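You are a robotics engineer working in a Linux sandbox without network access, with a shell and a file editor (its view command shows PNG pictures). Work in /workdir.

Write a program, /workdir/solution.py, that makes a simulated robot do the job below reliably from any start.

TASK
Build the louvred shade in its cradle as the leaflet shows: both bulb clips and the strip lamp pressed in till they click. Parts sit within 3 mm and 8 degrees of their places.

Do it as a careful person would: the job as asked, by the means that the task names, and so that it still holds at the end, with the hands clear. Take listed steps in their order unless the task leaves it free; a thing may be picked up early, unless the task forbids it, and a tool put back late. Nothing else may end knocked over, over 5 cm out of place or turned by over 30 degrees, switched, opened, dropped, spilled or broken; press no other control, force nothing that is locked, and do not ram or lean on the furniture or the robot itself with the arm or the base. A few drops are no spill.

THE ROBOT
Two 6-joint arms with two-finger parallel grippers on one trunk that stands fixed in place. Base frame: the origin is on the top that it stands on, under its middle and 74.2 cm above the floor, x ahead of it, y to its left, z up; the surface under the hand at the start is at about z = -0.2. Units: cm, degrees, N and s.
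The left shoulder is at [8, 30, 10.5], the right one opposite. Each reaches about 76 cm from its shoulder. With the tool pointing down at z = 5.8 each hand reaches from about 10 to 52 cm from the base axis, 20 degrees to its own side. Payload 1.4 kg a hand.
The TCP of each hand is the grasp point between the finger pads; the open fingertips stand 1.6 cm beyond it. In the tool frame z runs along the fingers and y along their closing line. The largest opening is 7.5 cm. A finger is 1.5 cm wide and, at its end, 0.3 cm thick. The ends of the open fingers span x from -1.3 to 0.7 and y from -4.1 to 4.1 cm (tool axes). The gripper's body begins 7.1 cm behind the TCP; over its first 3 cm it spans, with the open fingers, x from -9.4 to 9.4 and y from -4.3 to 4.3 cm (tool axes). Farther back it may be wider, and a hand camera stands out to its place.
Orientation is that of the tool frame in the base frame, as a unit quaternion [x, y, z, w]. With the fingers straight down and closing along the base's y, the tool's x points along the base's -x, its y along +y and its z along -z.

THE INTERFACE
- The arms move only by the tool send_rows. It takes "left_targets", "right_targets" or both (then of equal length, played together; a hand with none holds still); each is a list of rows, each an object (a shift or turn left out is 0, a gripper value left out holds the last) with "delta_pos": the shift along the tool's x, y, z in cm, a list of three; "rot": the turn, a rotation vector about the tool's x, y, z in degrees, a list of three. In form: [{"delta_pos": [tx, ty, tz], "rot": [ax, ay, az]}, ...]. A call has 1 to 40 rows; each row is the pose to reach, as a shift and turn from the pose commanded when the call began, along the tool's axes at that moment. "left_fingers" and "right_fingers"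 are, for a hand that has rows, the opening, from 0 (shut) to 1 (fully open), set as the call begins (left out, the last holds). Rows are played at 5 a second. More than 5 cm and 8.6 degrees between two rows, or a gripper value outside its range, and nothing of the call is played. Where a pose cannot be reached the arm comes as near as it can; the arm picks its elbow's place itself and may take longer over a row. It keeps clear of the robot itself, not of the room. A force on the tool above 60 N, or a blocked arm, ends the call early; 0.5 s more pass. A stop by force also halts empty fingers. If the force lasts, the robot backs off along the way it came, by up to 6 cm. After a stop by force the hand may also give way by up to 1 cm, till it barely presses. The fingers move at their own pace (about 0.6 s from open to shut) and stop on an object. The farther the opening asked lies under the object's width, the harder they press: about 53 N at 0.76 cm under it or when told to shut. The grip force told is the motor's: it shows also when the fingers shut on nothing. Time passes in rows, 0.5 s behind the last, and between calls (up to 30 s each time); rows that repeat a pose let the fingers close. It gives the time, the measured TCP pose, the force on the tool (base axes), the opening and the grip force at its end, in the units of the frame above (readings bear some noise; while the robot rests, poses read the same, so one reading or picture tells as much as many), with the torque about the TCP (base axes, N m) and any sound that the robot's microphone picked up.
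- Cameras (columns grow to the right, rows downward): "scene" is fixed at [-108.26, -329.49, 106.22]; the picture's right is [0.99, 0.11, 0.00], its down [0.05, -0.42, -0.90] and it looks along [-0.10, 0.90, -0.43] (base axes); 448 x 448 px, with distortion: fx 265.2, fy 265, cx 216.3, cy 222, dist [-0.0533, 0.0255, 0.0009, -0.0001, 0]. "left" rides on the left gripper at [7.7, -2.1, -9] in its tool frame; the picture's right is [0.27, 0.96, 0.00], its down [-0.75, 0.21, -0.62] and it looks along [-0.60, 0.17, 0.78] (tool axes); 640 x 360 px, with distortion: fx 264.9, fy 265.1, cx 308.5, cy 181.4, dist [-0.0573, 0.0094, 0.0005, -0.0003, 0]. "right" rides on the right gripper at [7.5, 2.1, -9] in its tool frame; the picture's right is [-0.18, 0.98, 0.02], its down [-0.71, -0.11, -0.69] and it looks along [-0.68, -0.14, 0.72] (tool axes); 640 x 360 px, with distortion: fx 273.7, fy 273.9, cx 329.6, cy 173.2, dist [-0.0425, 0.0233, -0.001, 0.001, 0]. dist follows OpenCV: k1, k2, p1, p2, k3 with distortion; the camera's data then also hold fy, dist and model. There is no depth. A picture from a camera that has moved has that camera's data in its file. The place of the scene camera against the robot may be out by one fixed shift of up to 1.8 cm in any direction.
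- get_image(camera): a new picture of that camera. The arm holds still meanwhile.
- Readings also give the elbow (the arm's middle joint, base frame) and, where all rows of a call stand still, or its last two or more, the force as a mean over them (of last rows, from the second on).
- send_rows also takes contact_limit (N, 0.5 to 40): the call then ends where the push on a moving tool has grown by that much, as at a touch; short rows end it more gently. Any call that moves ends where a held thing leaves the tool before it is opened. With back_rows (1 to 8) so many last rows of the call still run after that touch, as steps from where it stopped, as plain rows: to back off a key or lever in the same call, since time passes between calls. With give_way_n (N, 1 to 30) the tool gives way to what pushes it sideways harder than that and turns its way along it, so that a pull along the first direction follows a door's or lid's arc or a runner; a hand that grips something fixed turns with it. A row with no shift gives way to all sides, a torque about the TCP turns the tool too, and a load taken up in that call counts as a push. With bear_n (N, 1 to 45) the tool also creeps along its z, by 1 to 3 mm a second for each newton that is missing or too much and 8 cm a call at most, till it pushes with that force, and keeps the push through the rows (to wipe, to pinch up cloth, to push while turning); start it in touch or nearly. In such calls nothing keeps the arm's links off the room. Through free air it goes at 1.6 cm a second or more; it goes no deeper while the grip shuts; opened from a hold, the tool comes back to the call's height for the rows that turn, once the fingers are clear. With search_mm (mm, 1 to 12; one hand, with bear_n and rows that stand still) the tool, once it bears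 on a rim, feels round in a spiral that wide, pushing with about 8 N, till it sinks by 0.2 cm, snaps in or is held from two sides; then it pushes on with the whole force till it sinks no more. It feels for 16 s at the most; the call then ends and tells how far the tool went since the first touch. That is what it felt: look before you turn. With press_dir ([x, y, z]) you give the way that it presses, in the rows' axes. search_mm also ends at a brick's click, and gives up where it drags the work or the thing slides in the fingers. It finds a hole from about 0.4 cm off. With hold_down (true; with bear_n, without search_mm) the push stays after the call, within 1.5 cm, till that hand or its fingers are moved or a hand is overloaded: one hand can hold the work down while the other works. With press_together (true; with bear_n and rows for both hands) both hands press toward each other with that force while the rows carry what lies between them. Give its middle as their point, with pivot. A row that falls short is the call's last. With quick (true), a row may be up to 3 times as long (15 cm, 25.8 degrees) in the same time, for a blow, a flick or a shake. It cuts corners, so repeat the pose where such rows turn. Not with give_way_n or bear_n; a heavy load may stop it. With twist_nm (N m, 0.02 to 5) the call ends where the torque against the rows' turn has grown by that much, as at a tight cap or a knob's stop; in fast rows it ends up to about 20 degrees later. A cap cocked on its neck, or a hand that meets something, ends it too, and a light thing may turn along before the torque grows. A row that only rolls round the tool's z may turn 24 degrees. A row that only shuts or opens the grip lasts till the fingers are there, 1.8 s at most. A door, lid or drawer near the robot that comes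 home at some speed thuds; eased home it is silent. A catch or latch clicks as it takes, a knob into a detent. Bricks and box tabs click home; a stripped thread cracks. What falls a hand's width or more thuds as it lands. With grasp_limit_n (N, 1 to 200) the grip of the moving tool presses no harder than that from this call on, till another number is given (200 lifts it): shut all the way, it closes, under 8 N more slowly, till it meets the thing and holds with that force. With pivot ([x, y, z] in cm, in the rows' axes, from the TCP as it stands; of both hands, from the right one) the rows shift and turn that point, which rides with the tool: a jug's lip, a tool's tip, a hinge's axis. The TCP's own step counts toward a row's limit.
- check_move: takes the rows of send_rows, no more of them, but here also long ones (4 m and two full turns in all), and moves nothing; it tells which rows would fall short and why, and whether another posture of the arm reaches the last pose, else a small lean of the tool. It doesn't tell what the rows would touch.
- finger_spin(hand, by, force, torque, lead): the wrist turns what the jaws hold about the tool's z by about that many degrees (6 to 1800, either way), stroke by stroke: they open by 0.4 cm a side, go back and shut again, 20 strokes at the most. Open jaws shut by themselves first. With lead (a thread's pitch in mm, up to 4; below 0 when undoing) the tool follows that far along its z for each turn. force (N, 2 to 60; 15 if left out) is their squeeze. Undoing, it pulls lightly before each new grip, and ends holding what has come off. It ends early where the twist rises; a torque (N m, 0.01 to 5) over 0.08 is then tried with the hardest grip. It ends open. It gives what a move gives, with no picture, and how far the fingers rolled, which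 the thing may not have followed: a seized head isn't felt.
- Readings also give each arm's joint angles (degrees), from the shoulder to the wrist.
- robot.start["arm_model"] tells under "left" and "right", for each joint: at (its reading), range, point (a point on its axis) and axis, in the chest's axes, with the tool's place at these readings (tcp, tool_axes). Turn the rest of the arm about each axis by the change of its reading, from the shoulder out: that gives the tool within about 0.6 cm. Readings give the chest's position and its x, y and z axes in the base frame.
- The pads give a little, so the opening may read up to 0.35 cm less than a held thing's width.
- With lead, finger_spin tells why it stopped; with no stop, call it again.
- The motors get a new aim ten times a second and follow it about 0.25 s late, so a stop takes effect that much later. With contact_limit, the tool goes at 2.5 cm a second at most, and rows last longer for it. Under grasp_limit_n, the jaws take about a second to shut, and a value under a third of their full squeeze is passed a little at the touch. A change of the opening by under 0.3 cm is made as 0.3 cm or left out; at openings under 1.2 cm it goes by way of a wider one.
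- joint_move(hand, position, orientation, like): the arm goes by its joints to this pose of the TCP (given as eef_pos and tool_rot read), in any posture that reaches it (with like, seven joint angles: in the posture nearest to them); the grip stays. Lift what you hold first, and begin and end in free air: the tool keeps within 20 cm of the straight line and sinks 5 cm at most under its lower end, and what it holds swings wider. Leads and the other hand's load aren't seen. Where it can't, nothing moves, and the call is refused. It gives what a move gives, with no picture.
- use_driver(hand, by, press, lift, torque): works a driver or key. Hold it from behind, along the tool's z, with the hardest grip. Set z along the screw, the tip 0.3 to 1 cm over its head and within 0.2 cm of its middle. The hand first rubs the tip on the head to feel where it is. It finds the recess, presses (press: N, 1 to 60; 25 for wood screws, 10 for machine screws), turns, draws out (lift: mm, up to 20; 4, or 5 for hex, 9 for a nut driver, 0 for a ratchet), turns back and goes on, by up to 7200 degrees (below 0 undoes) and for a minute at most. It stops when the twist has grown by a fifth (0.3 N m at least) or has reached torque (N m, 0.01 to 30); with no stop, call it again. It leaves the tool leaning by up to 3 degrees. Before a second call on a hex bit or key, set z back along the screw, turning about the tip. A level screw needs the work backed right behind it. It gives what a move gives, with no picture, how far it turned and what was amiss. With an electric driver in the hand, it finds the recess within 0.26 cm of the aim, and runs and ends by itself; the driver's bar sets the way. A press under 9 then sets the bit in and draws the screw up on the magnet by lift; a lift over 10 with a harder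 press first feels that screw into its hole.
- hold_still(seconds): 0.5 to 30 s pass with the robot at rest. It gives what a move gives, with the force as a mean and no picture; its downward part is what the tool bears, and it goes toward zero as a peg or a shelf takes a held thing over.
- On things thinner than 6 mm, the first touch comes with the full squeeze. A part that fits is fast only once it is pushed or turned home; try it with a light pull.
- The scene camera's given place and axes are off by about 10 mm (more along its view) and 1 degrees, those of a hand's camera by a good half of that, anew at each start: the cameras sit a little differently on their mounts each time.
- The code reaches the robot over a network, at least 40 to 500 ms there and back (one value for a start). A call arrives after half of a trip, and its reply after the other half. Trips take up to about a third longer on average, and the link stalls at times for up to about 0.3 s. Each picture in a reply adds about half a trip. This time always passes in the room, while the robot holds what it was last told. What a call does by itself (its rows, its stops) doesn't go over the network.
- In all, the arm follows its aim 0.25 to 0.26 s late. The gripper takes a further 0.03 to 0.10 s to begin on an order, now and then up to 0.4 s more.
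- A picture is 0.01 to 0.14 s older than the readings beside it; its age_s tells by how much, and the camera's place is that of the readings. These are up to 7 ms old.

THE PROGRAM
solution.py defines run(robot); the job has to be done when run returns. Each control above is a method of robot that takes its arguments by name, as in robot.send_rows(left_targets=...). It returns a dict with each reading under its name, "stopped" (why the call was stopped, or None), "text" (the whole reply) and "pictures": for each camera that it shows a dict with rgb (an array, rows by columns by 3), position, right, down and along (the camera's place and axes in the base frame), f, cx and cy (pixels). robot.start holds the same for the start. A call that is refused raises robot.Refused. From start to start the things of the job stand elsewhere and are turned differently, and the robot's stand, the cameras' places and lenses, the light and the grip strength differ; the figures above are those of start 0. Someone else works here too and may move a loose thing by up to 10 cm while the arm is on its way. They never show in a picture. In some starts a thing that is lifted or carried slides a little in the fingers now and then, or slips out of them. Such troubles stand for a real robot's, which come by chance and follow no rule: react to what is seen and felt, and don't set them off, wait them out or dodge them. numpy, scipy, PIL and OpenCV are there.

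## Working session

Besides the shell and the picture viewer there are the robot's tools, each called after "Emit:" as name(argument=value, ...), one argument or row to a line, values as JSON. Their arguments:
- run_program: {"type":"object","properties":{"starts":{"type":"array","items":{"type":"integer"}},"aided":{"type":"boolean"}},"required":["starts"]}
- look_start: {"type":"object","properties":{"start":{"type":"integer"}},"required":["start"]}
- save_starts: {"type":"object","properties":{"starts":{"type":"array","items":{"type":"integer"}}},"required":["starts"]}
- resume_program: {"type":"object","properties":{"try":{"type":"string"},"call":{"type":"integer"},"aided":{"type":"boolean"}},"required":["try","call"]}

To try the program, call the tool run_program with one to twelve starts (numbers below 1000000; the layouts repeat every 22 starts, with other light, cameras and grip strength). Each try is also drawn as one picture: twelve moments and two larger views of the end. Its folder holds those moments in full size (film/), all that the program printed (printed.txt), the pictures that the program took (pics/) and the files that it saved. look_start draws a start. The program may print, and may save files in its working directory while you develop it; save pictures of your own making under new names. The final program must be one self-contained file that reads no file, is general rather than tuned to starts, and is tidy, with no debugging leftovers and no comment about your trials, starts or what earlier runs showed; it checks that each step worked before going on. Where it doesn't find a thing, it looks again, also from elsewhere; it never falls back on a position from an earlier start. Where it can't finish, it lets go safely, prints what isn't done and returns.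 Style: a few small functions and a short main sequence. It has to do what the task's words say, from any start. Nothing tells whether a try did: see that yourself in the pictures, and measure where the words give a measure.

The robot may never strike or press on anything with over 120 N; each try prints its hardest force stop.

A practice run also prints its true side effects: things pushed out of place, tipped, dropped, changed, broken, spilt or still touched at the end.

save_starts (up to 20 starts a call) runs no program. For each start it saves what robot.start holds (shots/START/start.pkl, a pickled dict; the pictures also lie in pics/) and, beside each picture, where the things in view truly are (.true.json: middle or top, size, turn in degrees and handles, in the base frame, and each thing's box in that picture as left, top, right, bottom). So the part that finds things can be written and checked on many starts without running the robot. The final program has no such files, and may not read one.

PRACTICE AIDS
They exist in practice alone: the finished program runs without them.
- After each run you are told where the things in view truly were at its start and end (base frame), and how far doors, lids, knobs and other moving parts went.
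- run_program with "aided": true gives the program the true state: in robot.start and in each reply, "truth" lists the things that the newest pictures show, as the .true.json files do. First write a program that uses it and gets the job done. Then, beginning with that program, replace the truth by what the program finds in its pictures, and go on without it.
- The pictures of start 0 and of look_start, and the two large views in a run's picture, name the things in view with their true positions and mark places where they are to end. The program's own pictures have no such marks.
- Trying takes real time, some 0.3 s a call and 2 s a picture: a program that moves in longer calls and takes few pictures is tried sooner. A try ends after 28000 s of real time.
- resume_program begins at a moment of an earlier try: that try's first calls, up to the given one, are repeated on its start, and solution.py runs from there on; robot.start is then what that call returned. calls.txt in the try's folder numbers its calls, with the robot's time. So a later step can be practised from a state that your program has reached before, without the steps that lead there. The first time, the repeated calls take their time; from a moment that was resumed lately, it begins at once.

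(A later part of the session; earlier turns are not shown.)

View /workdir/pics/m.png

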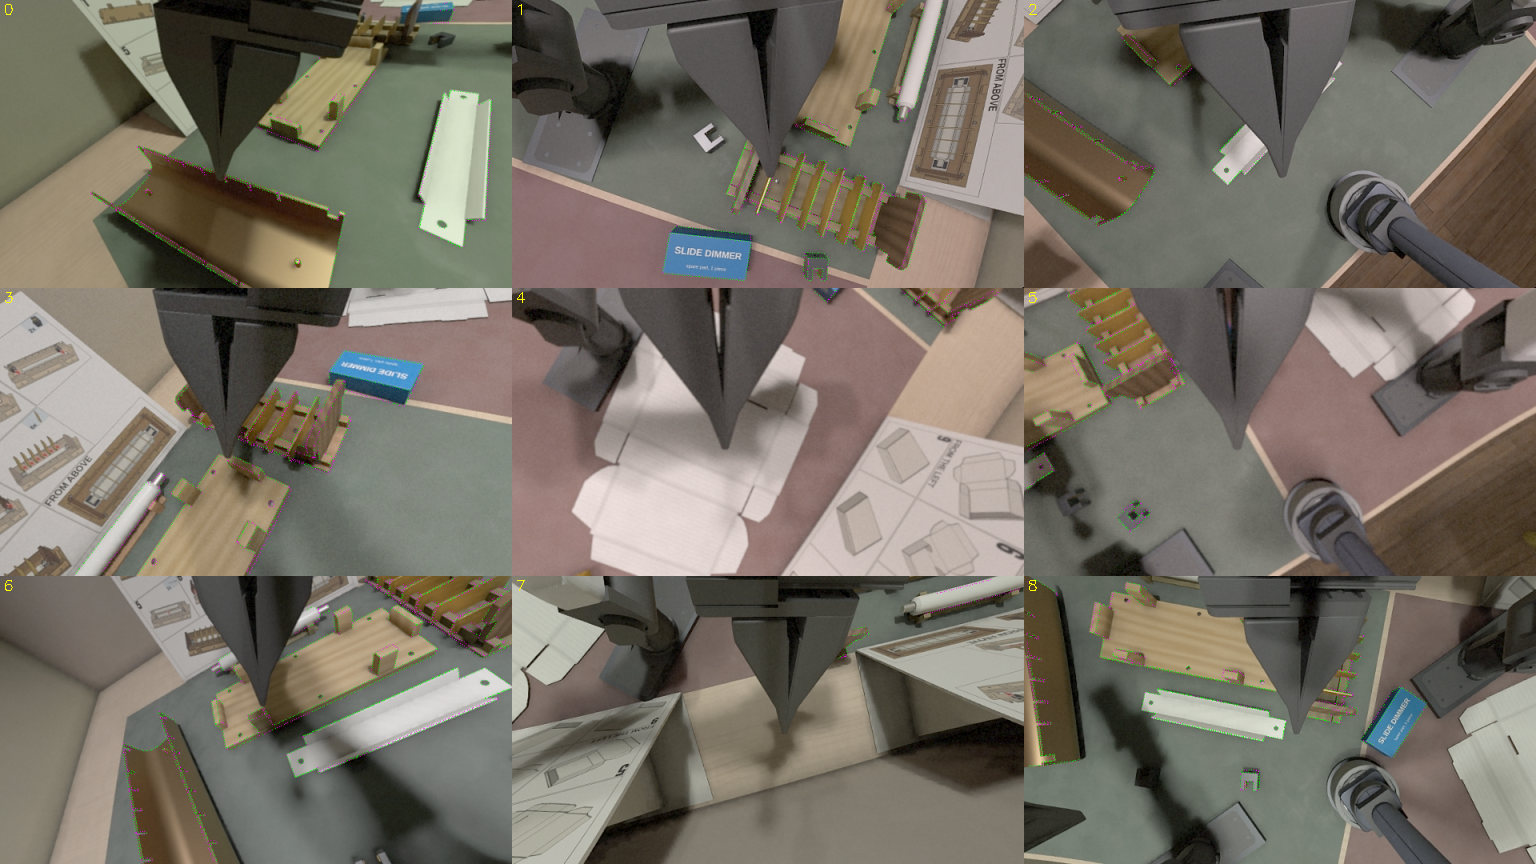

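```bash
cd /workdir && ls -la . src dev && wc -l src/*.py && cat src/a_geom.py src/b_shapes.py src/c_parts.py
```

```text
.:
total 68
drwxr-xr-x  8 agent agent  4096 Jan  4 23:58 .
drwxr-xr-x 22 root  root   4096 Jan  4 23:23 ..
drwxr-xr-x  2 agent agent  4096 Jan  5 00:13 dev
drwxr-xr-x  2 agent agent  4096 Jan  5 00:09 pics
drwxr-xr-x 15 agent agent  4096 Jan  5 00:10 runs
drwxr-xr-x 29 agent agent  4096 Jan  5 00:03 shots
-rw-r--r--  1 agent agent 34094 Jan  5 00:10 solution.py
drwxr-xr-x  2 agent agent  4096 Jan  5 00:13 src
drwxr-xr-x  3 agent agent  4096 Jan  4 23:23 start0

dev:
total 2108
drwxr-xr-x 2 agent agent    4096 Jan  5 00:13 .
drwxr-xr-x 8 agent agent    4096 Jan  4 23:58 ..
-rw-r--r-- 1 agent agent    3421 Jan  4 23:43 base0.py
-rw-r--r-- 1 agent agent   19962 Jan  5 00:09 cal5.pkl
-rw-r--r-- 1 agent agent   14216 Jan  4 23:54 cams0.pkl
-rw-r--r-- 1 agent agent    1763 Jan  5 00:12 core.py
-rw-r--r-- 1 agent agent     449 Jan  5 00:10 fake.py
-rw-r--r-- 1 agent agent    2478 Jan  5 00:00 geo.py
-rw-r--r-- 1 agent agent  461029 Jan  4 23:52 mask0.pkl
-rw-r--r-- 1 agent agent 1521388 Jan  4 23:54 match0.pkl
-rw-r--r-- 1 agent agent     469 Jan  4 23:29 mont.py
-rw-r--r-- 1 agent agent    1376 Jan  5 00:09 orth.py
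-rw-r--r-- 1 agent agent    1884 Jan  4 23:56 ortho.py
-rw-r--r-- 1 agent agent    2029 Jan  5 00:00 par.pkl
-rw-r--r-- 1 agent agent    2149 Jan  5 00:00 par1.pkl
-rw-r--r-- 1 agent agent    2372 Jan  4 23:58 params.py
-rw-r--r-- 1 agent agent    1722 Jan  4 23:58 pfit.py
-rw-r--r-- 1 agent agent    3320 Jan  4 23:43 plan1.py
-rw-r--r-- 1 agent agent     727 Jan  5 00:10 rec.py
-rw-r--r-- 1 agent agent     902 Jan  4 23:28 s1.py
-rw-r--r-- 1 agent agent    4595 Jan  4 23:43 s2.py
-rw-r--r-- 1 agent agent    1303 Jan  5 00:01 s3.py
-rw-r--r-- 1 agent agent    1106 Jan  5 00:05 s4.py
-rw-r--r-- 1 agent agent    1351 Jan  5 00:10 s5.py
-rw-r--r-- 1 agent agent    2257 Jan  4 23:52 sfm1.py
-rw-r--r-- 1 agent agent    4149 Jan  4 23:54 sfm2.py
-rw-r--r-- 1 agent agent    3442 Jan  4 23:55 sfm3.py
-rw-r--r-- 1 agent agent    1415 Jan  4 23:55 show.py
-rw-r--r-- 1 agent agent   14479 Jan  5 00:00 state1.pkl
-rw-r--r-- 1 agent agent    1387 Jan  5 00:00 t1.py
-rw-r--r-- 1 agent agent     576 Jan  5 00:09 t2.py
-rw-r--r-- 1 agent agent    1376 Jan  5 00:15 t3.py

src:
total 72
drwxr-xr-x 2 agent agent  4096 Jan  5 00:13 .
drwxr-xr-x 8 agent agent  4096 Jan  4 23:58 ..
-rw-r--r-- 1 agent agent  1650 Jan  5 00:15 a_geom.py
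-rw-r--r-- 1 agent agent  4858 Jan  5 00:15 b_shapes.py
-rw-r--r-- 1 agent agent  6300 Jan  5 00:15 c_parts.py
-rw-r--r-- 1 agent agent  3499 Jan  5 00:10 d_kin.py
-rw-r--r-- 1 agent agent  3141 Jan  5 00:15 e_view.py
-rw-r--r-- 1 agent agent 12038 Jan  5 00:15 f_world.py
-rw-r--r-- 1 agent agent  4430 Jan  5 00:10 g_arm.py
-rw-r--r-- 1 agent agent  3629 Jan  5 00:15 h_calib.py
-rw-r--r-- 1 agent agent  8517 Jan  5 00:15 i_find.py
   73 src/a_geom.py
  108 src/b_shapes.py
  100 src/c_parts.py
   72 src/d_kin.py
   60 src/e_view.py
  250 src/f_world.py
   94 src/g_arm.py
   73 src/h_calib.py
  157 src/i_find.py
  987 total
"""Builds the louvred lampshade: trough, reflector, two clips, lamp, two cheeks, six louvres.

The arms calibrate themselves from overlapping hand-camera pictures. Solid models of the parts are
fitted to the edges in the pictures, and one filter keeps arms, cameras and parts consistent.
Units: cm, degrees, N.
"""
import collections
import itertools

import cv2
import numpy as np
from scipy.spatial import ConvexHull
from scipy.spatial.transform import Rotation


class Trouble(Exception):
    """A step did not work."""


# ---------------------------------------------------------------- poses

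def pose(p=(0, 0, 0), R=None):
    T = np.eye(4)
    T[:3, 3] = p
    if R is not None:
        T[:3, :3] = R
    return T


def shift(x=0., y=0., z=0.):
    return pose((x, y, z))


def twist(v):
    """The pose made of the shift v[:3] and the rotation vector v[3:]."""
    return pose(v[:3], cv2.Rodrigues(np.radians(v[3:]))[0])


def untwist(T):
    return np.r_[T[:3, 3], Rotation.from_matrix(T[:3, :3]).as_rotvec(degrees=True)]


def turn(axis, angle):
    i, j = {'x': (1, 2), 'y': (2, 0), 'z': (0, 1)}[axis]
    c, s = np.cos(np.radians(angle)), np.sin(np.radians(angle))
    T = np.eye(4)
    T[i, i], T[i, j], T[j, i], T[j, j] = c, -s, s, c
    return T


def inv(T):
    return pose(-T[:3, :3].T @ T[:3, 3], T[:3, :3].T)


def apply(T, points):
    return points @ T[:3, :3].T + T[:3, 3]


def norm(v):
    return np.sqrt(np.sum(np.square(v), -1))


def unit(v):
    return v / (norm(v)[..., None] + 1e-12)


def cross(a, b):
    return a[..., [1, 2, 0]] * b[..., [2, 0, 1]] - a[..., [2, 0, 1]] * b[..., [1, 2, 0]]


DOWN = turn('y', 180)


# ---------------------------------------------------------------- solid models

def hull(vertices):
    """Face planes of a convex solid, and its edges as (start, end, normal, normal)."""
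    h = ConvexHull(vertices)
    planes = h.equations[np.unique(h.equations.round(4) + 0., axis=0, return_index=True)[1]]
    edges = []
    for i, k in itertools.product(range(len(h.simplices)), range(3)):
        j = h.neighbors[i, k]
        if i < j and h.equations[i, :3] @ h.equations[j, :3] < 0.995:
            a, b = np.delete(h.simplices[i], k)
            edges.append((h.points[a], h.points[b], h.equations[i, :3], h.equations[j, :3]))
    return planes, edges


def along(a, b, step):
    n = max(1, round(norm(b - a) / step))
    return a + (b - a) * ((np.arange(n) + 0.5) / n)[:, None]


class Shape:
    """A union of convex solids, with points strung along the edges that a camera can see.

    rings are flat outlines on upward faces; plain solids hide and obstruct but show no edges.
    """

    def __init__(self, solids, rings=(), plain=(), step=0.15):
        self.solids = [np.array(s, float) for s in (*solids, *plain)]
        hulls = [hull(s) for s in self.solids]
        self.planes = np.vstack([p for p, _ in hulls]).astype(np.float32)
        self.first = np.cumsum([0] + [len(p) for p, _ in hulls[:-1]])
        self.corners = np.vstack(self.solids)
        self.low, self.high = self.corners.min(0), self.corners.max(0)
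        self.middle, self.radius, self.step = (self.low + self.high) / 2, norm(self.high - self.low) / 2, step
        rows, skin = [np.zeros((0, 12))], [self.corners]
        for i, (_, edges) in enumerate(hulls):
            for a, b, n1, n2 in edges:
                skin.append(along(a, b, 0.7))
                if i < len(solids):
                    p = along(a, b, step)
                    p = p[np.delete(self.distances(p), i, 1).min(1, initial=1) > 0.02]
                    rows.append(np.c_[p, np.tile(np.r_[unit(b - a), n1, n2], (len(p), 1))])
        for ring in rings:
            tangent = unit(np.roll(ring, 1, 0) - np.roll(ring, -1, 0))
            rows.append(np.c_[ring, tangent, np.tile([0, 0, 1, 0, 0, 0], (len(ring), 1))])
        self.points, self.tangents, self.n1, self.n2 = np.split(np.vstack(rows), 4, 1)
        self.sharp = np.sum(self.n1 * self.n2, 1) < 0.6
        skin = np.vstack(skin)
        self.skin = skin[np.unique(np.round(skin / 0.4), axis=0, return_index=True)[1]]

    def heights(self, points):
        return points.astype(np.float32) @ self.planes[:, :3].T + self.planes[:, 3]

    def distances(self, points):
        """How far each point lies outside each solid (negative: inside)."""
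        return np.maximum.reduceat(self.heights(points), self.first, axis=1)

    def clearance(self, points, reach):
        near = points[np.all((points > self.low - reach) & (points < self.high + reach), 1)]
        return min(reach, self.distances(near).min()) if len(near) else reach

    def hides(self, eye, points, margin):
        """Which of the points lie behind the shape, grown by margin, as seen from eye."""
        ends = (np.array([self.low - 0.2, self.high + 0.2]) - eye)[:, None] / (points - eye + 1e-9)
        hit = np.maximum(ends.min(0).max(1), 0) < np.minimum(ends.max(0).min(1), 1)
        if hit.any():
            a, b = self.heights(eye[None]) - margin, self.heights(points[hit]) - margin
            t = a / (a - b + np.float32(1e-12))
            enter = np.maximum.reduceat(np.where(a >= b, t, 0), self.first, axis=1)
            leave = np.minimum.reduceat(np.where(a < b, t, 1), self.first, axis=1)
            hit[hit] = (enter < leave).any(1)
        return hit

    def facing(self, eye):
        """Indices of the edge points on outlines and on sharp edges turned towards eye."""
        f1, f2 = (np.sum((eye - self.points) * n, 1) > 0 for n in (self.n1, self.n2))
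        return np.nonzero((f1 != f2) | (f1 & self.sharp))[0]


def box(xs, ys, zs):
    return np.array(list(itertools.product(xs, ys, zs)), float)


def slab(xs, outline):
    """An outline in the y-z plane, extruded along x."""
    return np.array([(x, y, z) for x in xs for y, z in outline], float)


def circle(x, y, z, r, n=12):
    a = np.arange(n) * 2 * np.pi / n
    return np.c_[x + r * np.cos(a), y + r * np.sin(a), np.full(n, z)]


def rod(*sections):
    """A round solid along x, from (x, radius) pairs."""
    return np.vstack([circle(0, 0, x, r, 20)[:, ::-1] for x, r in sections])


def mirrored(axes, *solids):
    signs = itertools.product(*[(1, -1) if a in axes else (1,) for a in 'xyz'])
    return [s * sign for sign in signs for s in solids]


def lying(shape, T):
    """The shape turned by T, with its middle over the origin and its lowest point on the table."""
    return shift(*-apply(T, shape.middle)[:2], -apply(T, shape.corners)[:, 2].min()) @ T


# ---------------------------------------------------------------- the kit at scale 1, and the robot's body

PIN_X, CHEEK_X, LOUVRE_XS = 11.0, 13.11, (1.6, 4.8, 8.0)
RIM, SLOT_FLOOR, PIN_TOP = 5.58, 4.37, 1.52


def trough_shape():
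    arc = [(np.sin(a), np.cos(a)) for a in np.radians(np.arange(0, 91, 18))]
    bend = [slab((-14, 14), [(1.85 + r * s, 2.35 - r * c) for s, c in pair for r in (2.35, 2.05)])
            for pair in zip(arc, arc[1:])]
    wall = (3.9, 4.2)
    teeth = [box(xs, wall, (SLOT_FLOOR, RIM))
             for xs in ((-1.435, 1.435), (1.765, 4.635), (4.965, 7.835), (8.165, 12.645), (13.575, 14))]
    pin = np.vstack([circle(PIN_X, 0, z, r) for z, r in ((0.3, 0.29), (1.2, 0.29), (PIN_TOP, 0.17))])
    return Shape([box((-14, 14), (-1.85, 1.85), (0, 0.3)), *mirrored('xy', *teeth[1:]), *mirrored('x', pin),
                  *mirrored('y', *bend, box((-14, 14), wall, (2.35, SLOT_FLOOR)), teeth[0])])


def cradle_shape():
    post = slab((7.42, 9.59), [(4.31, 1.03), (5.59, 1.03), (5.59, 4.47), (4.59, 4.47), (4.31, 3.93)])
    stop = slab((-2.38, 2.38), [(14.12, 1.03), (15.2, 1.03), (15.2, 3.07), (14.4, 3.07), (14.12, 2.52)])
    return Shape([box((-15.2, 15.2), (-5.59, 5.59), (0, 1.03)), *mirrored('xy', post),
                  *mirrored('x', stop[:, [1, 0, 2]])],
                 [circle(x, y, 1.03, 0.315) for x in (-12.52, 0, 12.52) for y in (-4.6, 4.6)])


def plate(thickness, *halves):
    """An upright plate made of the given half outlines and their mirror images."""
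    return Shape([np.vstack(mirrored('y', slab((-thickness / 2, thickness / 2), half))) for half in halves])


def finger_shape(direction):
    cuts = [box(xs, ys, [z]) * [1, direction, 1] for z, xs, ys in (
        (1.35, (-0.58, 0.59), (-0.05, 0.28)), (-1.27, (-2.98, 0.6), (0.09, 0.75)),
        (-4.95, (-6.35, 0.6), (0.3, 2.29)), (-5, (-8.8, 0.6), (0.4, 2.3)), (-7.1, (-9.2, 0.6), (0.4, 2.5)))]
    return Shape([np.vstack(cuts[:2]), np.vstack(cuts[1:3])], plain=[np.vstack(cuts[2:])])


def pinches(point, axis, width, depth, tilts, cost=0):
    """Grips that close along an axis of a part, with the fingertips reaching depth beyond the point."""
    upright = {'x': turn('z', 90), 'y': np.eye(4), 'z': turn('z', 90) @ turn('x', 90)}[axis]
    return [Grip(pose(point) @ upright @ turn('y', 180 + tilt) @ turn('z', flip) @ shift(z=depth - FINGER_TIP),
                 width, cost + (abs(tilt) if len(tilts) < 12 else 0) / 3) for tilt in tilts for flip in (0, 180)]


Grip = collections.namedtuple('Grip', 'pose width cost')


class Kind:
    """A sort of thing: its shape and colour, how it may lie, how it is gripped, and turns that leave it the same."""

    def __init__(self, name, shape, warmth=(), lightness=(0, 9), rests=(), grips=(), rolls=(0,)):
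        self.name, self.shape, self.warmth, self.lightness, self.grips = name, shape, warmth, lightness, grips
        self.rests = [lying(shape, T) for T in (np.eye(4), *rests)]
        self.twins = [turn('z', yaw) @ turn('x', roll) for yaw in (0, 180) for roll in rolls]


FINGER_TIP = 1.4
LEANING, ALL_ROUND = range(-40, 41, 10), range(-180, 180, 10)
NEUTRAL, WARM = (-0.09, 0.1), (0.05, 1)

TROUGH = Kind('trough', trough_shape(), WARM,
              grips=[g for y in (-4.05, 4.05) for g in pinches((0, y, RIM - 1), 'y', 0.3, 1.4, LEANING)])
REFLECTOR = Kind('reflector', Shape(
    [box((-12.4, 12.4), (-1.6, 1.6), (0, 0.1)),
     *mirrored('y', slab((-9.5, 9.5), [(1.6, 0), (2.49, 1.26), (2.39, 1.32), (1.53, 0.1)]))],
    mirrored('x', circle(PIN_X, 0, 0.1, 0.35))), NEUTRAL, (1.2, 9),
    grips=pinches((0, 0, 1.26), 'y', 4.98, 0.7, LEANING))
CLIP = Kind('clip', Shape(
    [box((-0.88, 0.88), (-1.38, 1.38), (0, 1.32)), *mirrored('y', box((-0.88, 0.88), (0.7, 1.38), (1.32, 2.87)))],
    step=0.1), NEUTRAL, (0.1, 2.2), [turn('y', 90), turn('x', 90), turn('x', 180)],
    pinches((0, 0, 1.6), 'y', 2.76, 0.45, ALL_ROUND, 5) + pinches((0, 0, 1.6), 'y', 2.76, 0.7, (-10, 0, 10))
    + pinches((0, 0, 0.8), 'x', 1.76, 0.45, ALL_ROUND, 25)
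    + [g for y in (-0.9, 0.9) for g in pinches((0, y, 1.43), 'z', 2.87, 0.45, ALL_ROUND, 30)])
LAMP = Kind('lamp', Shape([rod((-9.8, 0.8), (-9.43, 1.25), (9.43, 1.25), (9.8, 0.8)),
                           *mirrored('x', rod((9.8, 0.6), (11.57, 0.6)))]), NEUTRAL, (1.2, 9),
            [turn('y', 4), turn('y', 8)],
            [Grip(turn('x', roll) @ g.pose, g.width, g.cost + abs(roll) / 8)
             for roll in LEANING for g in pinches((0, 0, 0), 'y', 2.5, 0.9, LEANING)], range(-50, 51, 10))
LAMP.rests.append(shift(z=2.2))
CHEEK = Kind('cheek', plate(0.78, [(4.68, 4.02), (4.68, 5.92), (4.05, 6.55)],
                            [(1.87, 0), (2.82, 0.25), (3.52, 0.95), (3.77, 1.9), (3.77, 4.02)]), WARM,
             rests=[turn('y', 90)], grips=pinches((0, 0, 5.55), 'x', 0.78, 1.1, LEANING))
LOUVRE = Kind('louvre', plate(0.2, [(4.68, 0.42), (4.68, 2.58), (4.4, 2.86)], [(3.63, 0), (3.83, 0.42)]), (0.15, 1),
              rests=[turn('y', 90)], grips=pinches((0, 0, 1.9), 'x', 0.2, 1, LEANING))
CRADLE = Kind('cradle', cradle_shape(), WARM)
RACK = Kind('rack', Shape([box((-12, 12), (-4, 4), (0, 0.4)), *mirrored('y', box((-12, 12), (2.5, 3.5), (0.4, 1.6)))]))
RACK_SLOTS = {CHEEK: (-10.5, 10.5), LOUVRE: (-7.5, -4.5, -1.5, 1.5, 4.5, 7.5)}
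FULL_RACK = Kind('rack', Shape(RACK.shape.solids + [solid + [x, 0, 0.41] for kind, xs in RACK_SLOTS.items()
                                                    for x in xs for solid in kind.shape.solids]), WARM)
PACKET = Kind('packet', Shape([box((-5, 5), (-2.4, 2.4), (0, 2.8))]), (-1, -0.13), rests=[turn('x', 90), turn('y', 90)])
# The room's limits: the slope of the leaflet's easel, a side wall, and the camera mast with the arms' feet.
EASEL = Kind('easel', Shape([], plain=[slab((-150, 150), [(2.5, 0), (2.5, 3.5), (17, 23.5), (17, 90), (90, 90), (90, 0)])]))
WALL = Kind('wall', Shape([], plain=[box((0, 40), (-90, 90), (0, 90))]))
FEET = Kind('feet', Shape([], plain=[box((-9, 5), (-6, 6), (0, 9)), box((-9, 3), (-4, 4), (9, 70)),
                                     *mirrored('y', box((2, 10.5), (19, 41), (0, 1)), box((0, 11), (25, 35), (1, 15)))]))
HAND = {1: finger_shape(1), -1: finger_shape(-1),
        0: Shape([], plain=[box((-9.4, 0.6), (-5, 5), (-8.8, -6.3)), box((-8.5, -1.5), (-3, 3), (-20, -8.8))])}
```

```bash
cd /workdir && cat src/d_kin.py src/e_view.py src/f_world.py
```

```text
# ---------------------------------------------------------------- kinematics

UPPER_ARM, FOREARM, WRIST, CRANK = 26.4, 25.224, 7.4, 13.76
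TOOL = np.array([4.4, 0, 16.63])
LINKS = [((0, 0, 0), 'z', 0), ((2, 0, 0), 'y', 0), ((0, 0, UPPER_ARM), 'y', -CRANK),
         ((0, 0, FOREARM), 'y', CRANK), ((0, 0, WRIST), 'x', 0), ((0, 0, 0), 'z', 0)]
MASSES = np.array([0, 1.4, 1.0, 0.45, 0.4, 0.7])
MASS_CENTRES = np.array([0, 13, 12, 6, 1, 7.])
LOWEST = np.array([-148, -88, 24, -88, -88, -118.])
HIGHEST = np.array([148, 118, 175, 88, 88, 118.])
STIFFNESS = np.radians([80, 80, 80, 10, 10, 10])    # N m per degree


class Chain:
    """The joints of one arm, with the same sense of turning for both arms."""

    def __init__(self, side):
        self.side = side
        self.sign = 1 if side == 'right' else -1
        self.base = np.array([6, -30 * self.sign, 10.5])

    def links(self, q):
        frames, T = [], pose(self.base)
        for (offset, axis, bias), angle in zip(LINKS, q):
            step = turn(axis, angle + bias)
            step[:3, 3] = offset
            T = T @ step
            frames.append(T)
        return np.array(frames)

    def tool(self, q):
        return self.links(q)[-1] @ pose(TOOL)

    def screws(self, q, about=np.zeros(3)):
        """Per joint, the shift of the point `about` and the turn that one degree gives (6 x 6)."""
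        frames = self.links(q)
        axes = frames[range(6), :3, ['xyz'.index(axis) for _, axis, _ in LINKS]]
        return np.c_[np.radians(cross(axes, about - frames[:, :3, 3])), axes].T

    def weight(self, q):
        """The torque of the arm's own weight on each joint (N m)."""
        frames = self.links(q)
        force = np.outer(MASSES, [0, 0, -9.81])
        centre = frames[:, :3, 3] + frames[:, :3, 2] * MASS_CENTRES[:, None]
        wrench = np.cumsum(np.c_[np.degrees(force), cross(centre, force)][::-1], 0)[::-1]
        return np.sum(wrench * self.screws(q).T, 1) / 100

    def solve(self, T):
        """Joint angles for tool poses (... x 4 x 4); the elbow is straight where they are out of reach."""
        R = T[..., :3, :3]
        w = T[..., :3, 3] - R @ TOOL - self.base
        heading = np.arctan2(w[..., 1], w[..., 0])
        c, s = np.cos(heading)[..., None], np.sin(heading)[..., None]
        ahead, aside = c * R[..., 0, :] + s * R[..., 1, :], c * R[..., 1, :] - s * R[..., 0, :]
        pitch = np.arctan2(ahead[..., 2], R[..., 2, 2]) % (2 * np.pi)
        r, z = norm(w[..., :2]) - 2 - WRIST * np.sin(pitch), w[..., 2] - WRIST * np.cos(pitch)
        stretch = (r * r + z * z - UPPER_ARM ** 2 - FOREARM ** 2) / (2 * UPPER_ARM * FOREARM)
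        elbow = np.arccos(np.clip(stretch, -1, 1))
        shoulder = np.arctan2(r, z) - np.arctan2(FOREARM * np.sin(elbow), UPPER_ARM + FOREARM * np.cos(elbow))
        q = [heading, shoulder, elbow, pitch - shoulder - elbow, -np.arcsin(np.clip(aside[..., 2], -1, 1)),
             np.arctan2(aside[..., 0], aside[..., 1])]
        return np.degrees(np.stack(q, -1)) + [0, 0, CRANK, -CRANK, 0, 0]

    def read(self, reply):
        """Joint angles from a reply, sharpened by its finer reading of the tool's position."""
        j = reply[self.side + '_joint angles']
        q = np.array([self.sign * j[0], j[1], j[3], j[4], self.sign * (j[5] - 90), self.sign * j[6]])
        p = self.tool(q)[:3, 3]
        J = np.radians(self.screws(q, p)[:3])
        return q + J.T @ np.linalg.solve(J @ J.T + 0.03 * np.eye(3), reply[self.side + '_eef_pos'] - p)


# ---------------------------------------------------------------- pictures

OPPONENT = np.float32([[0.33, 0.34, 0.33], [0.9, -0.9, 0], [0.35, 0.35, -0.7]])


def sample(image, uv):
    uv = uv.astype(np.float32)
    out = cv2.remap(image, uv.reshape(len(uv), -1, 2), None, cv2.INTER_LINEAR)
    return out.reshape(uv.shape[:-1] + image.shape[2:])


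class View:
    """One picture of a hand camera, with the state of both arms when it was taken."""

    def __init__(self, side, picture, postures, white=1):
        self.side, self.postures = side, postures
        self.rgb = np.asarray(picture['rgb'], np.uint8)
        self.grey = white * np.percentile(self.rgb[::4, ::4].mean(2), 50)
        self.focal = np.array([picture['f'], picture.get('fy', picture['f'])])
        self.centre = np.array([picture['cx'], picture['cy']])
        self.lens = np.array(picture.get('dist', [0] * 5), float)
        self.size = np.array(self.rgb.shape[1::-1])
        self.wobble, self.edges = np.zeros(12), None
        colour = cv2.GaussianBlur(cv2.transform(self.rgb.astype(np.float32), 32 * OPPONENT), (0, 0), 0.7)
        self.colour = colour.astype(np.int16)
        self.grain = np.percentile(norm(cv2.Sobel(colour, -1, 1, 0, scale=1 / 8)[::3, ::3]), 40) + 5

    def pixels(self, points):
        """Where points, given in the camera's axes, show in the picture."""
        xy = np.clip(points[..., :2] / np.maximum(points[..., 2:], 0.01), -1.8, 1.8)
        k1, k2, p1, p2, _ = self.lens
        r2 = np.minimum(np.sum(xy * xy, -1, keepdims=True), 3)
        bend = 1 + k1 * r2 + k2 * r2 * r2 + 2 * (xy @ [p2, p1])[..., None]
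        return (xy * bend + r2 * [p2, p1]) * self.focal + self.centre

    def shows(self, points):
        uv = self.pixels(points)
        return (points[..., 2] > 2) & np.all((uv > 3) & (uv < self.size - 4), -1)

    def rays(self, uv):
        xy = cv2.undistortPoints(((uv - self.centre) / self.focal)[:, None], np.eye(3), self.lens)
        return unit(np.c_[xy[:, 0], np.ones(len(uv))])

    def edges_near(self, uv, normal, reach):
        """Offsets (px) and clearness (0 to 1) of the picture's edges along each point's normal."""
        tangent = normal[:, ::-1] * [1, -1]
        steps = np.arange(-reach - 2, reach + 3)
        grid = (uv[:, None, None] + steps[:, None, None] * normal[:, None, None]
                + np.array([-1.5, 0, 1.5])[:, None] * tangent[:, None, None])
        before, on, after = np.moveaxis(sample(self.colour, grid).astype(np.float32), 2, 0)
        profile = before + on + after
        across, lengthwise = norm(profile[:, 2:] - profile[:, :-2]) / 6, norm(after - before)[:, 2:-2] / 3
        left, mid, right = across[:, :-2], across[:, 1:-1], across[:, 2:]
        strength = np.maximum(mid - 1.3 * lengthwise, 0) * ((mid > left) & (mid >= right))
        offset = steps[2:-2] + np.clip(0.5 * (right - left) / (2 * mid - left - right + 1e-6), -0.5, 0.5)
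        clear = strength ** 2 / (strength ** 2 + (3 * self.grain) ** 2)
        best = np.argsort(-clear, 1)[:, :2 + reach // 2]
        return np.take_along_axis(offset, best, 1), np.take_along_axis(clear, best, 1)


# ---------------------------------------------------------------- the estimate of arms and things

SIDES = ('left', 'right')
# Errors of an arm: joint offsets, sag per N m, gear play, shift of its base, camera mount, finger gap.
OFFSET, SAG, PLAY, BASE, MOUNT, GAP = (slice(*s) for s in ((0, 6), (6, 12), (12, 18), (18, 21), (21, 27), (27, 28)))
ARM_MEAN = np.r_[[0] * 6, [0.04] * 3, [0.25] * 3, [0.13] * 6, [0] * 9, -0.12]
ARM_SPREAD = np.r_[[1.5] * 3, [3] * 3, [0.03] * 3, [0.15] * 3, [0.08] * 6, [0.2] * 3, 0.5, 0.5, 1, [0.5] * 3, 0.03]
WOBBLE = np.tile([0.04, 0.04, 0.04, 0.08, 0.08, 0.08], 2)    # joint error of a single picture


def spin_matrix(T):
    """How shifts and turns (degrees) along the axes of T move a body, about the origin (6 x 6)."""
    R = T[:3, :3]
    return np.block([[R, np.radians(cross(T[:3, 3], R.T).T)], [np.zeros((3, 3)), np.radians(R)]])


class Body:
    """A thing whose pose is kept relative to its parent: another body, a hand's side, or None."""

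    def __init__(self, kind, index):
        self.kind, self.shape, self.index = kind, kind and kind.shape, index
        self.parent = self.home = self.size = None


class Jaw:
    """A finger, or with no direction the body of the gripper."""

    def __init__(self, side, direction, shape):
        self.side, self.direction, self.shape, self.size = side, direction, shape, 1


class World:
    """Mean and covariance of the arms' errors, the kit's scale and the poses of the bodies.

    Poses are in the table's frame, on which the robot's stand sits a little high or askew.
    """

    def __init__(self):
        self.chains = {side: Chain(side) for side in SIDES}
        self.mounts, self.postures, self.known, self.bodies = {}, {}, {}, []
        self.x = np.r_[1, ARM_MEAN, ARM_MEAN]
        self.P = np.diag(np.r_[0.05, ARM_SPREAD, ARM_SPREAD] ** 2)
        self.errors = {side: 1 + len(ARM_MEAN) * i + np.arange(len(ARM_MEAN)) for i, side in enumerate(SIDES)}
        self.jaws = {side: [Jaw(side, d, shape) for d, shape in HAND.items()] for side in SIDES}
        self.stand = self.add(None)
        self.put(self.stand, None, shift(z=0.4), [0.001, 0.001, 0.6, 0.5, 0.5, 0.001])

    def add(self, kind):
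        self.bodies.append(Body(kind, len(self.x) + np.arange(6)))
        self.x = np.pad(self.x, (0, 6))
        self.P = np.pad(self.P, (0, 6))
        self.P[-6:, -6:] = np.eye(6)
        self.known = {}
        return self.bodies[-1]

    def put(self, body, parent, T, spread, frame=None):
        """Takes the body to be at T, riding on parent, give or take spread."""
        body.parent, body.home = parent, inv(self.pose(parent)) @ T
        self.x[body.index], self.known = 0, {}
        self.P[body.index, :] = self.P[:, body.index] = 0
        self.loosen(body, spread, frame)

    def loosen(self, body, spread, frame=None):
        """Adds doubt about a body's pose: shifts and turns along the frame, by default a level one at its middle."""
        frame = pose(self.middle(body)) if frame is None else frame
        root = np.linalg.solve(spin_matrix(self.pose(body)), spin_matrix(frame)) * spread
        self.P[np.ix_(body.index, body.index)] += root @ root.T

    def middle(self, body):
        return apply(self.pose(body), body.shape.middle * self.size(body) if body.shape else np.zeros(3))

    def save(self):
        return self.x.copy(), self.P.copy(), [(b.parent, b.home, b.size) for b in self.bodies]

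    def restore(self, saved):
        self.x, self.P, self.known = saved[0].copy(), saved[1].copy(), {}
        for body, state in zip(self.bodies, saved[2]):
            body.parent, body.home, body.size = state

    def note(self, postures):
        self.postures, self.known = postures, {}

    @property
    def scale(self):
        return self.x[0]

    def size(self, thing):
        return thing.size or self.scale

    def located(self):
        return [b for b in self.bodies if b.shape and b.home is not None]

    def solids(self):
        return self.located() + sum(self.jaws.values(), [])

    def misreading(self, side, load):
        """True joint angles minus their readings."""
        e = self.x[self.errors[side]]
        return e[OFFSET] + e[SAG] * load + e[PLAY] * np.tanh(load / 0.2)

    def base(self, side):
        return self.pose(self.stand) @ pose(self.x[self.errors[side][BASE]])

    def mount(self, side):
        return self.mounts[side] @ twist(self.x[self.errors[side][MOUNT]])

    def pose(self, thing, view=None):
        """Pose of a body, a jaw, a side's tool or a view's camera: now, or when the view was taken."""
        return self.linearised(thing, view)[0]

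    def linearised(self, thing, view):
        """Pose of a thing, and its motion per unit of the state and of the view's wobble."""
        if (thing, view) not in self.known:
            self.known[thing, view] = self.derive(thing, view)
        T, J = self.known[thing, view]
        return T, J.copy()

    def derive(self, thing, view):
        postures = view.postures if view else self.postures
        if thing is None:
            return np.eye(4), np.zeros((6, len(self.x) + 12))
        if isinstance(thing, Body):
            T, J = self.linearised(thing.parent, view)
            T = T @ thing.home @ pose(self.x[thing.index[:3]])
            J[:, thing.index] = spin_matrix(T)
            return T @ twist(self.x[thing.index] * [0, 0, 0, 1, 1, 1]), J
        if isinstance(thing, View):
            T, J = self.linearised(thing.side, thing)
            T = T @ self.mount(thing.side)
            J[:, self.errors[thing.side][MOUNT]] = spin_matrix(T)
            return T, J
        if isinstance(thing, Jaw):
            T, J = self.linearised(thing.side, view)
            i = self.errors[thing.side][GAP][0]
            J[:3, i] = T[:3, 1] * thing.direction / 2
            return T @ shift(y=thing.direction * (postures[thing.side][2] + self.x[i]) / 2), J
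        (q, load, _), index, own = postures[thing], self.errors[thing], 6 * SIDES.index(thing) + np.arange(6)
        q = q + self.misreading(thing, load) + (view.wobble[own] if view else 0)
        base, J = self.base(thing), self.linearised(self.stand, None)[1]
        S = spin_matrix(base) @ self.chains[thing].screws(q)
        J[:, index[OFFSET]] = J[:, len(self.x) + own] = S
        J[:, index[SAG]], J[:, index[PLAY]], J[:3, index[BASE]] = S * load, S * np.tanh(load / 0.2), base[:3, :3]
        return base @ self.chains[thing].tool(q), J

    def in_sight(self, view, points, own=None, solids=None):
        """Which of the points are in the picture and not hidden."""
        C = self.pose(view)
        seen = view.shows(apply(inv(C), points))
        for thing in self.solids() if solids is None else solids:
            if seen.any():
                back, size = inv(self.pose(thing, view)), self.size(thing)
                margin = 0.06 if isinstance(thing, Jaw) and thing is not own else -0.02
                seen[seen] = ~thing.shape.hides(apply(back, C[:3, 3]) / size, apply(back, points[seen]) / size, margin)
        return seen

    def adjust(self, views, measure, blurs):
        """Moves the estimate to agree with the views. measure(blur) gives the evidence for one round."""
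        n, prior, certainty = len(self.x), self.x.copy(), np.linalg.inv(self.P)
        columns = {v: np.r_[:n, n + 12 * i:n + 12 * i + 12] for i, v in enumerate(views)}
        for blur in blurs:
            evidence = measure(blur)
            for fade in (1, 0.8, 0.6):
                H = np.diag(np.r_[np.zeros(n), np.tile(WOBBLE ** -2, len(views))])
                H[:n, :n] = certainty
                g = H @ np.concatenate([prior - self.x] + [-v.wobble for v in views])
                for item in evidence:
                    rows, misses, motions = item.equations(self, blur * fade)
                    A = np.zeros((rows.shape[1], len(H)))
                    for view, motion in motions:
                        A[:, columns[view]] += motion
                    used = np.nonzero(A.any(0))[0]
                    A = A[:, used]
                    H[np.ix_(used, used)] += A.T @ (rows.T @ rows) @ A
                    g[used] += A.T @ (rows.T @ misses)
                step = np.linalg.solve(H, g)
                self.x, self.known = self.x + step[:n], {}
                for view in views:
                    view.wobble = view.wobble + step[columns[view][n:]]
        self.P = np.linalg.inv(H)[:n, :n]

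    def fit(self, views, things, blurs=(4, 2, 1.2)):
        def measure(blur):
            outlines = [Outline(self, v, t, int(2.5 * blur) + 1) for v in views for t in things]
            return [o for o in outlines if len(o.points) > 5]
        self.adjust(views, measure, blurs)

    def support(self, views, thing):
        """How well the pictures bear out the thing's edges (0 by chance, 1 at best)."""
        marks = np.concatenate([Outline(self, v, thing, 6).marks() for v in views])
        return marks.sum() / (len(marks) + 10)


class Outline:
    """Evidence: the visible edge points of a thing in one view, and the picture's edges near them."""

    def __init__(self, world, view, thing, reach):
        self.view, self.thing = view, thing
        shape, size = thing.shape, world.size(thing)
        T = world.pose(thing, view)
        M = inv(world.pose(view)) @ T
        i = shape.facing(inv(M)[:3, 3] / size)
        uv = view.pixels(apply(M, shape.points[i] * size))
        run = view.pixels(apply(M, (shape.points[i] + shape.tangents[i] * shape.step) * size)) - uv
        keep = np.diff(np.cumsum(np.minimum(norm(run) / 3, 1)).astype(int), prepend=0) > 0
        keep[keep] = world.in_sight(view, apply(T, shape.points[i[keep]] * size), thing)
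        self.points, self.uv, self.normal = shape.points[i[keep]], uv[keep], unit(run[keep])[:, ::-1] * [1, -1]
        self.offset = self.clear = np.zeros((0, 1))
        if keep.any():
            self.offset, self.clear = view.edges_near(self.uv, self.normal, reach)

    def marks(self):
        hit = np.max(self.clear * np.exp(-0.5 * self.offset ** 2), 1)
        return hit - 0.2 * (self.clear.sum(1) - hit)

    def equations(self, world, blur):
        (C, camera_motion), (T, motion) = world.linearised(self.view, None), world.linearised(self.thing, self.view)
        arm = self.points @ T[:3, :3].T
        points = arm * world.size(self.thing) + T[:3, 3]
        local = apply(inv(C), points)
        miss = self.offset - np.sum((self.view.pixels(local) - self.uv) * self.normal, 1)[:, None]
        odds = self.clear * np.exp(-0.5 * (miss / blur) ** 2)
        total = odds.sum(1) + 1e-9
        trust = total / (total + 0.25)
        weight = np.sqrt(trust / (1.5 + trust.sum() / 100)) / max(0.6 * blur, 0.6)
        slope = self.normal * self.view.focal / local[:, 2:]
        slope = np.c_[slope, -np.sum(slope * local[:, :2], 1) / local[:, 2]] @ C[:3, :3].T
        rows = np.c_[slope, cross(points, slope), np.sum(slope * arm, 1)]
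        growth = np.eye(1, motion.shape[1]) * (self.thing.size is None)
        return (rows * weight[:, None], np.sum(odds * miss, 1) / total * weight,
                [(self.view, np.vstack([motion - camera_motion, growth]))])


class Overlap:
    """Evidence: rays of two views that point at the same spots, and so have to meet."""

    def __init__(self, views, rays):
        self.views, self.rays = views, rays

    def equations(self, world, blur):
        (A, motion_a), (B, motion_b) = (world.linearised(v, None) for v in self.views)
        a, b, t = self.rays[0] @ A[:3, :3].T, self.rays[1] @ B[:3, :3].T, A[:3, 3] - B[:3, 3]
        per_pixel = np.hypot(norm(cross(a, t)), norm(cross(b, t))) / self.views[0].focal[0]
        n = cross(a, b)
        miss = n @ t / per_pixel
        n -= np.outer(n @ t, t) / (t @ t)
        weight = 1 / (1 + (miss / blur) ** 2) / max(blur, 0.6)
        rows = np.c_[n, cross(a, cross(b, t)) + cross(A[:3, 3], n)] * (weight / per_pixel)[:, None]
        return rows, -miss * weight, list(zip(self.views, (motion_a, -motion_b)))
```

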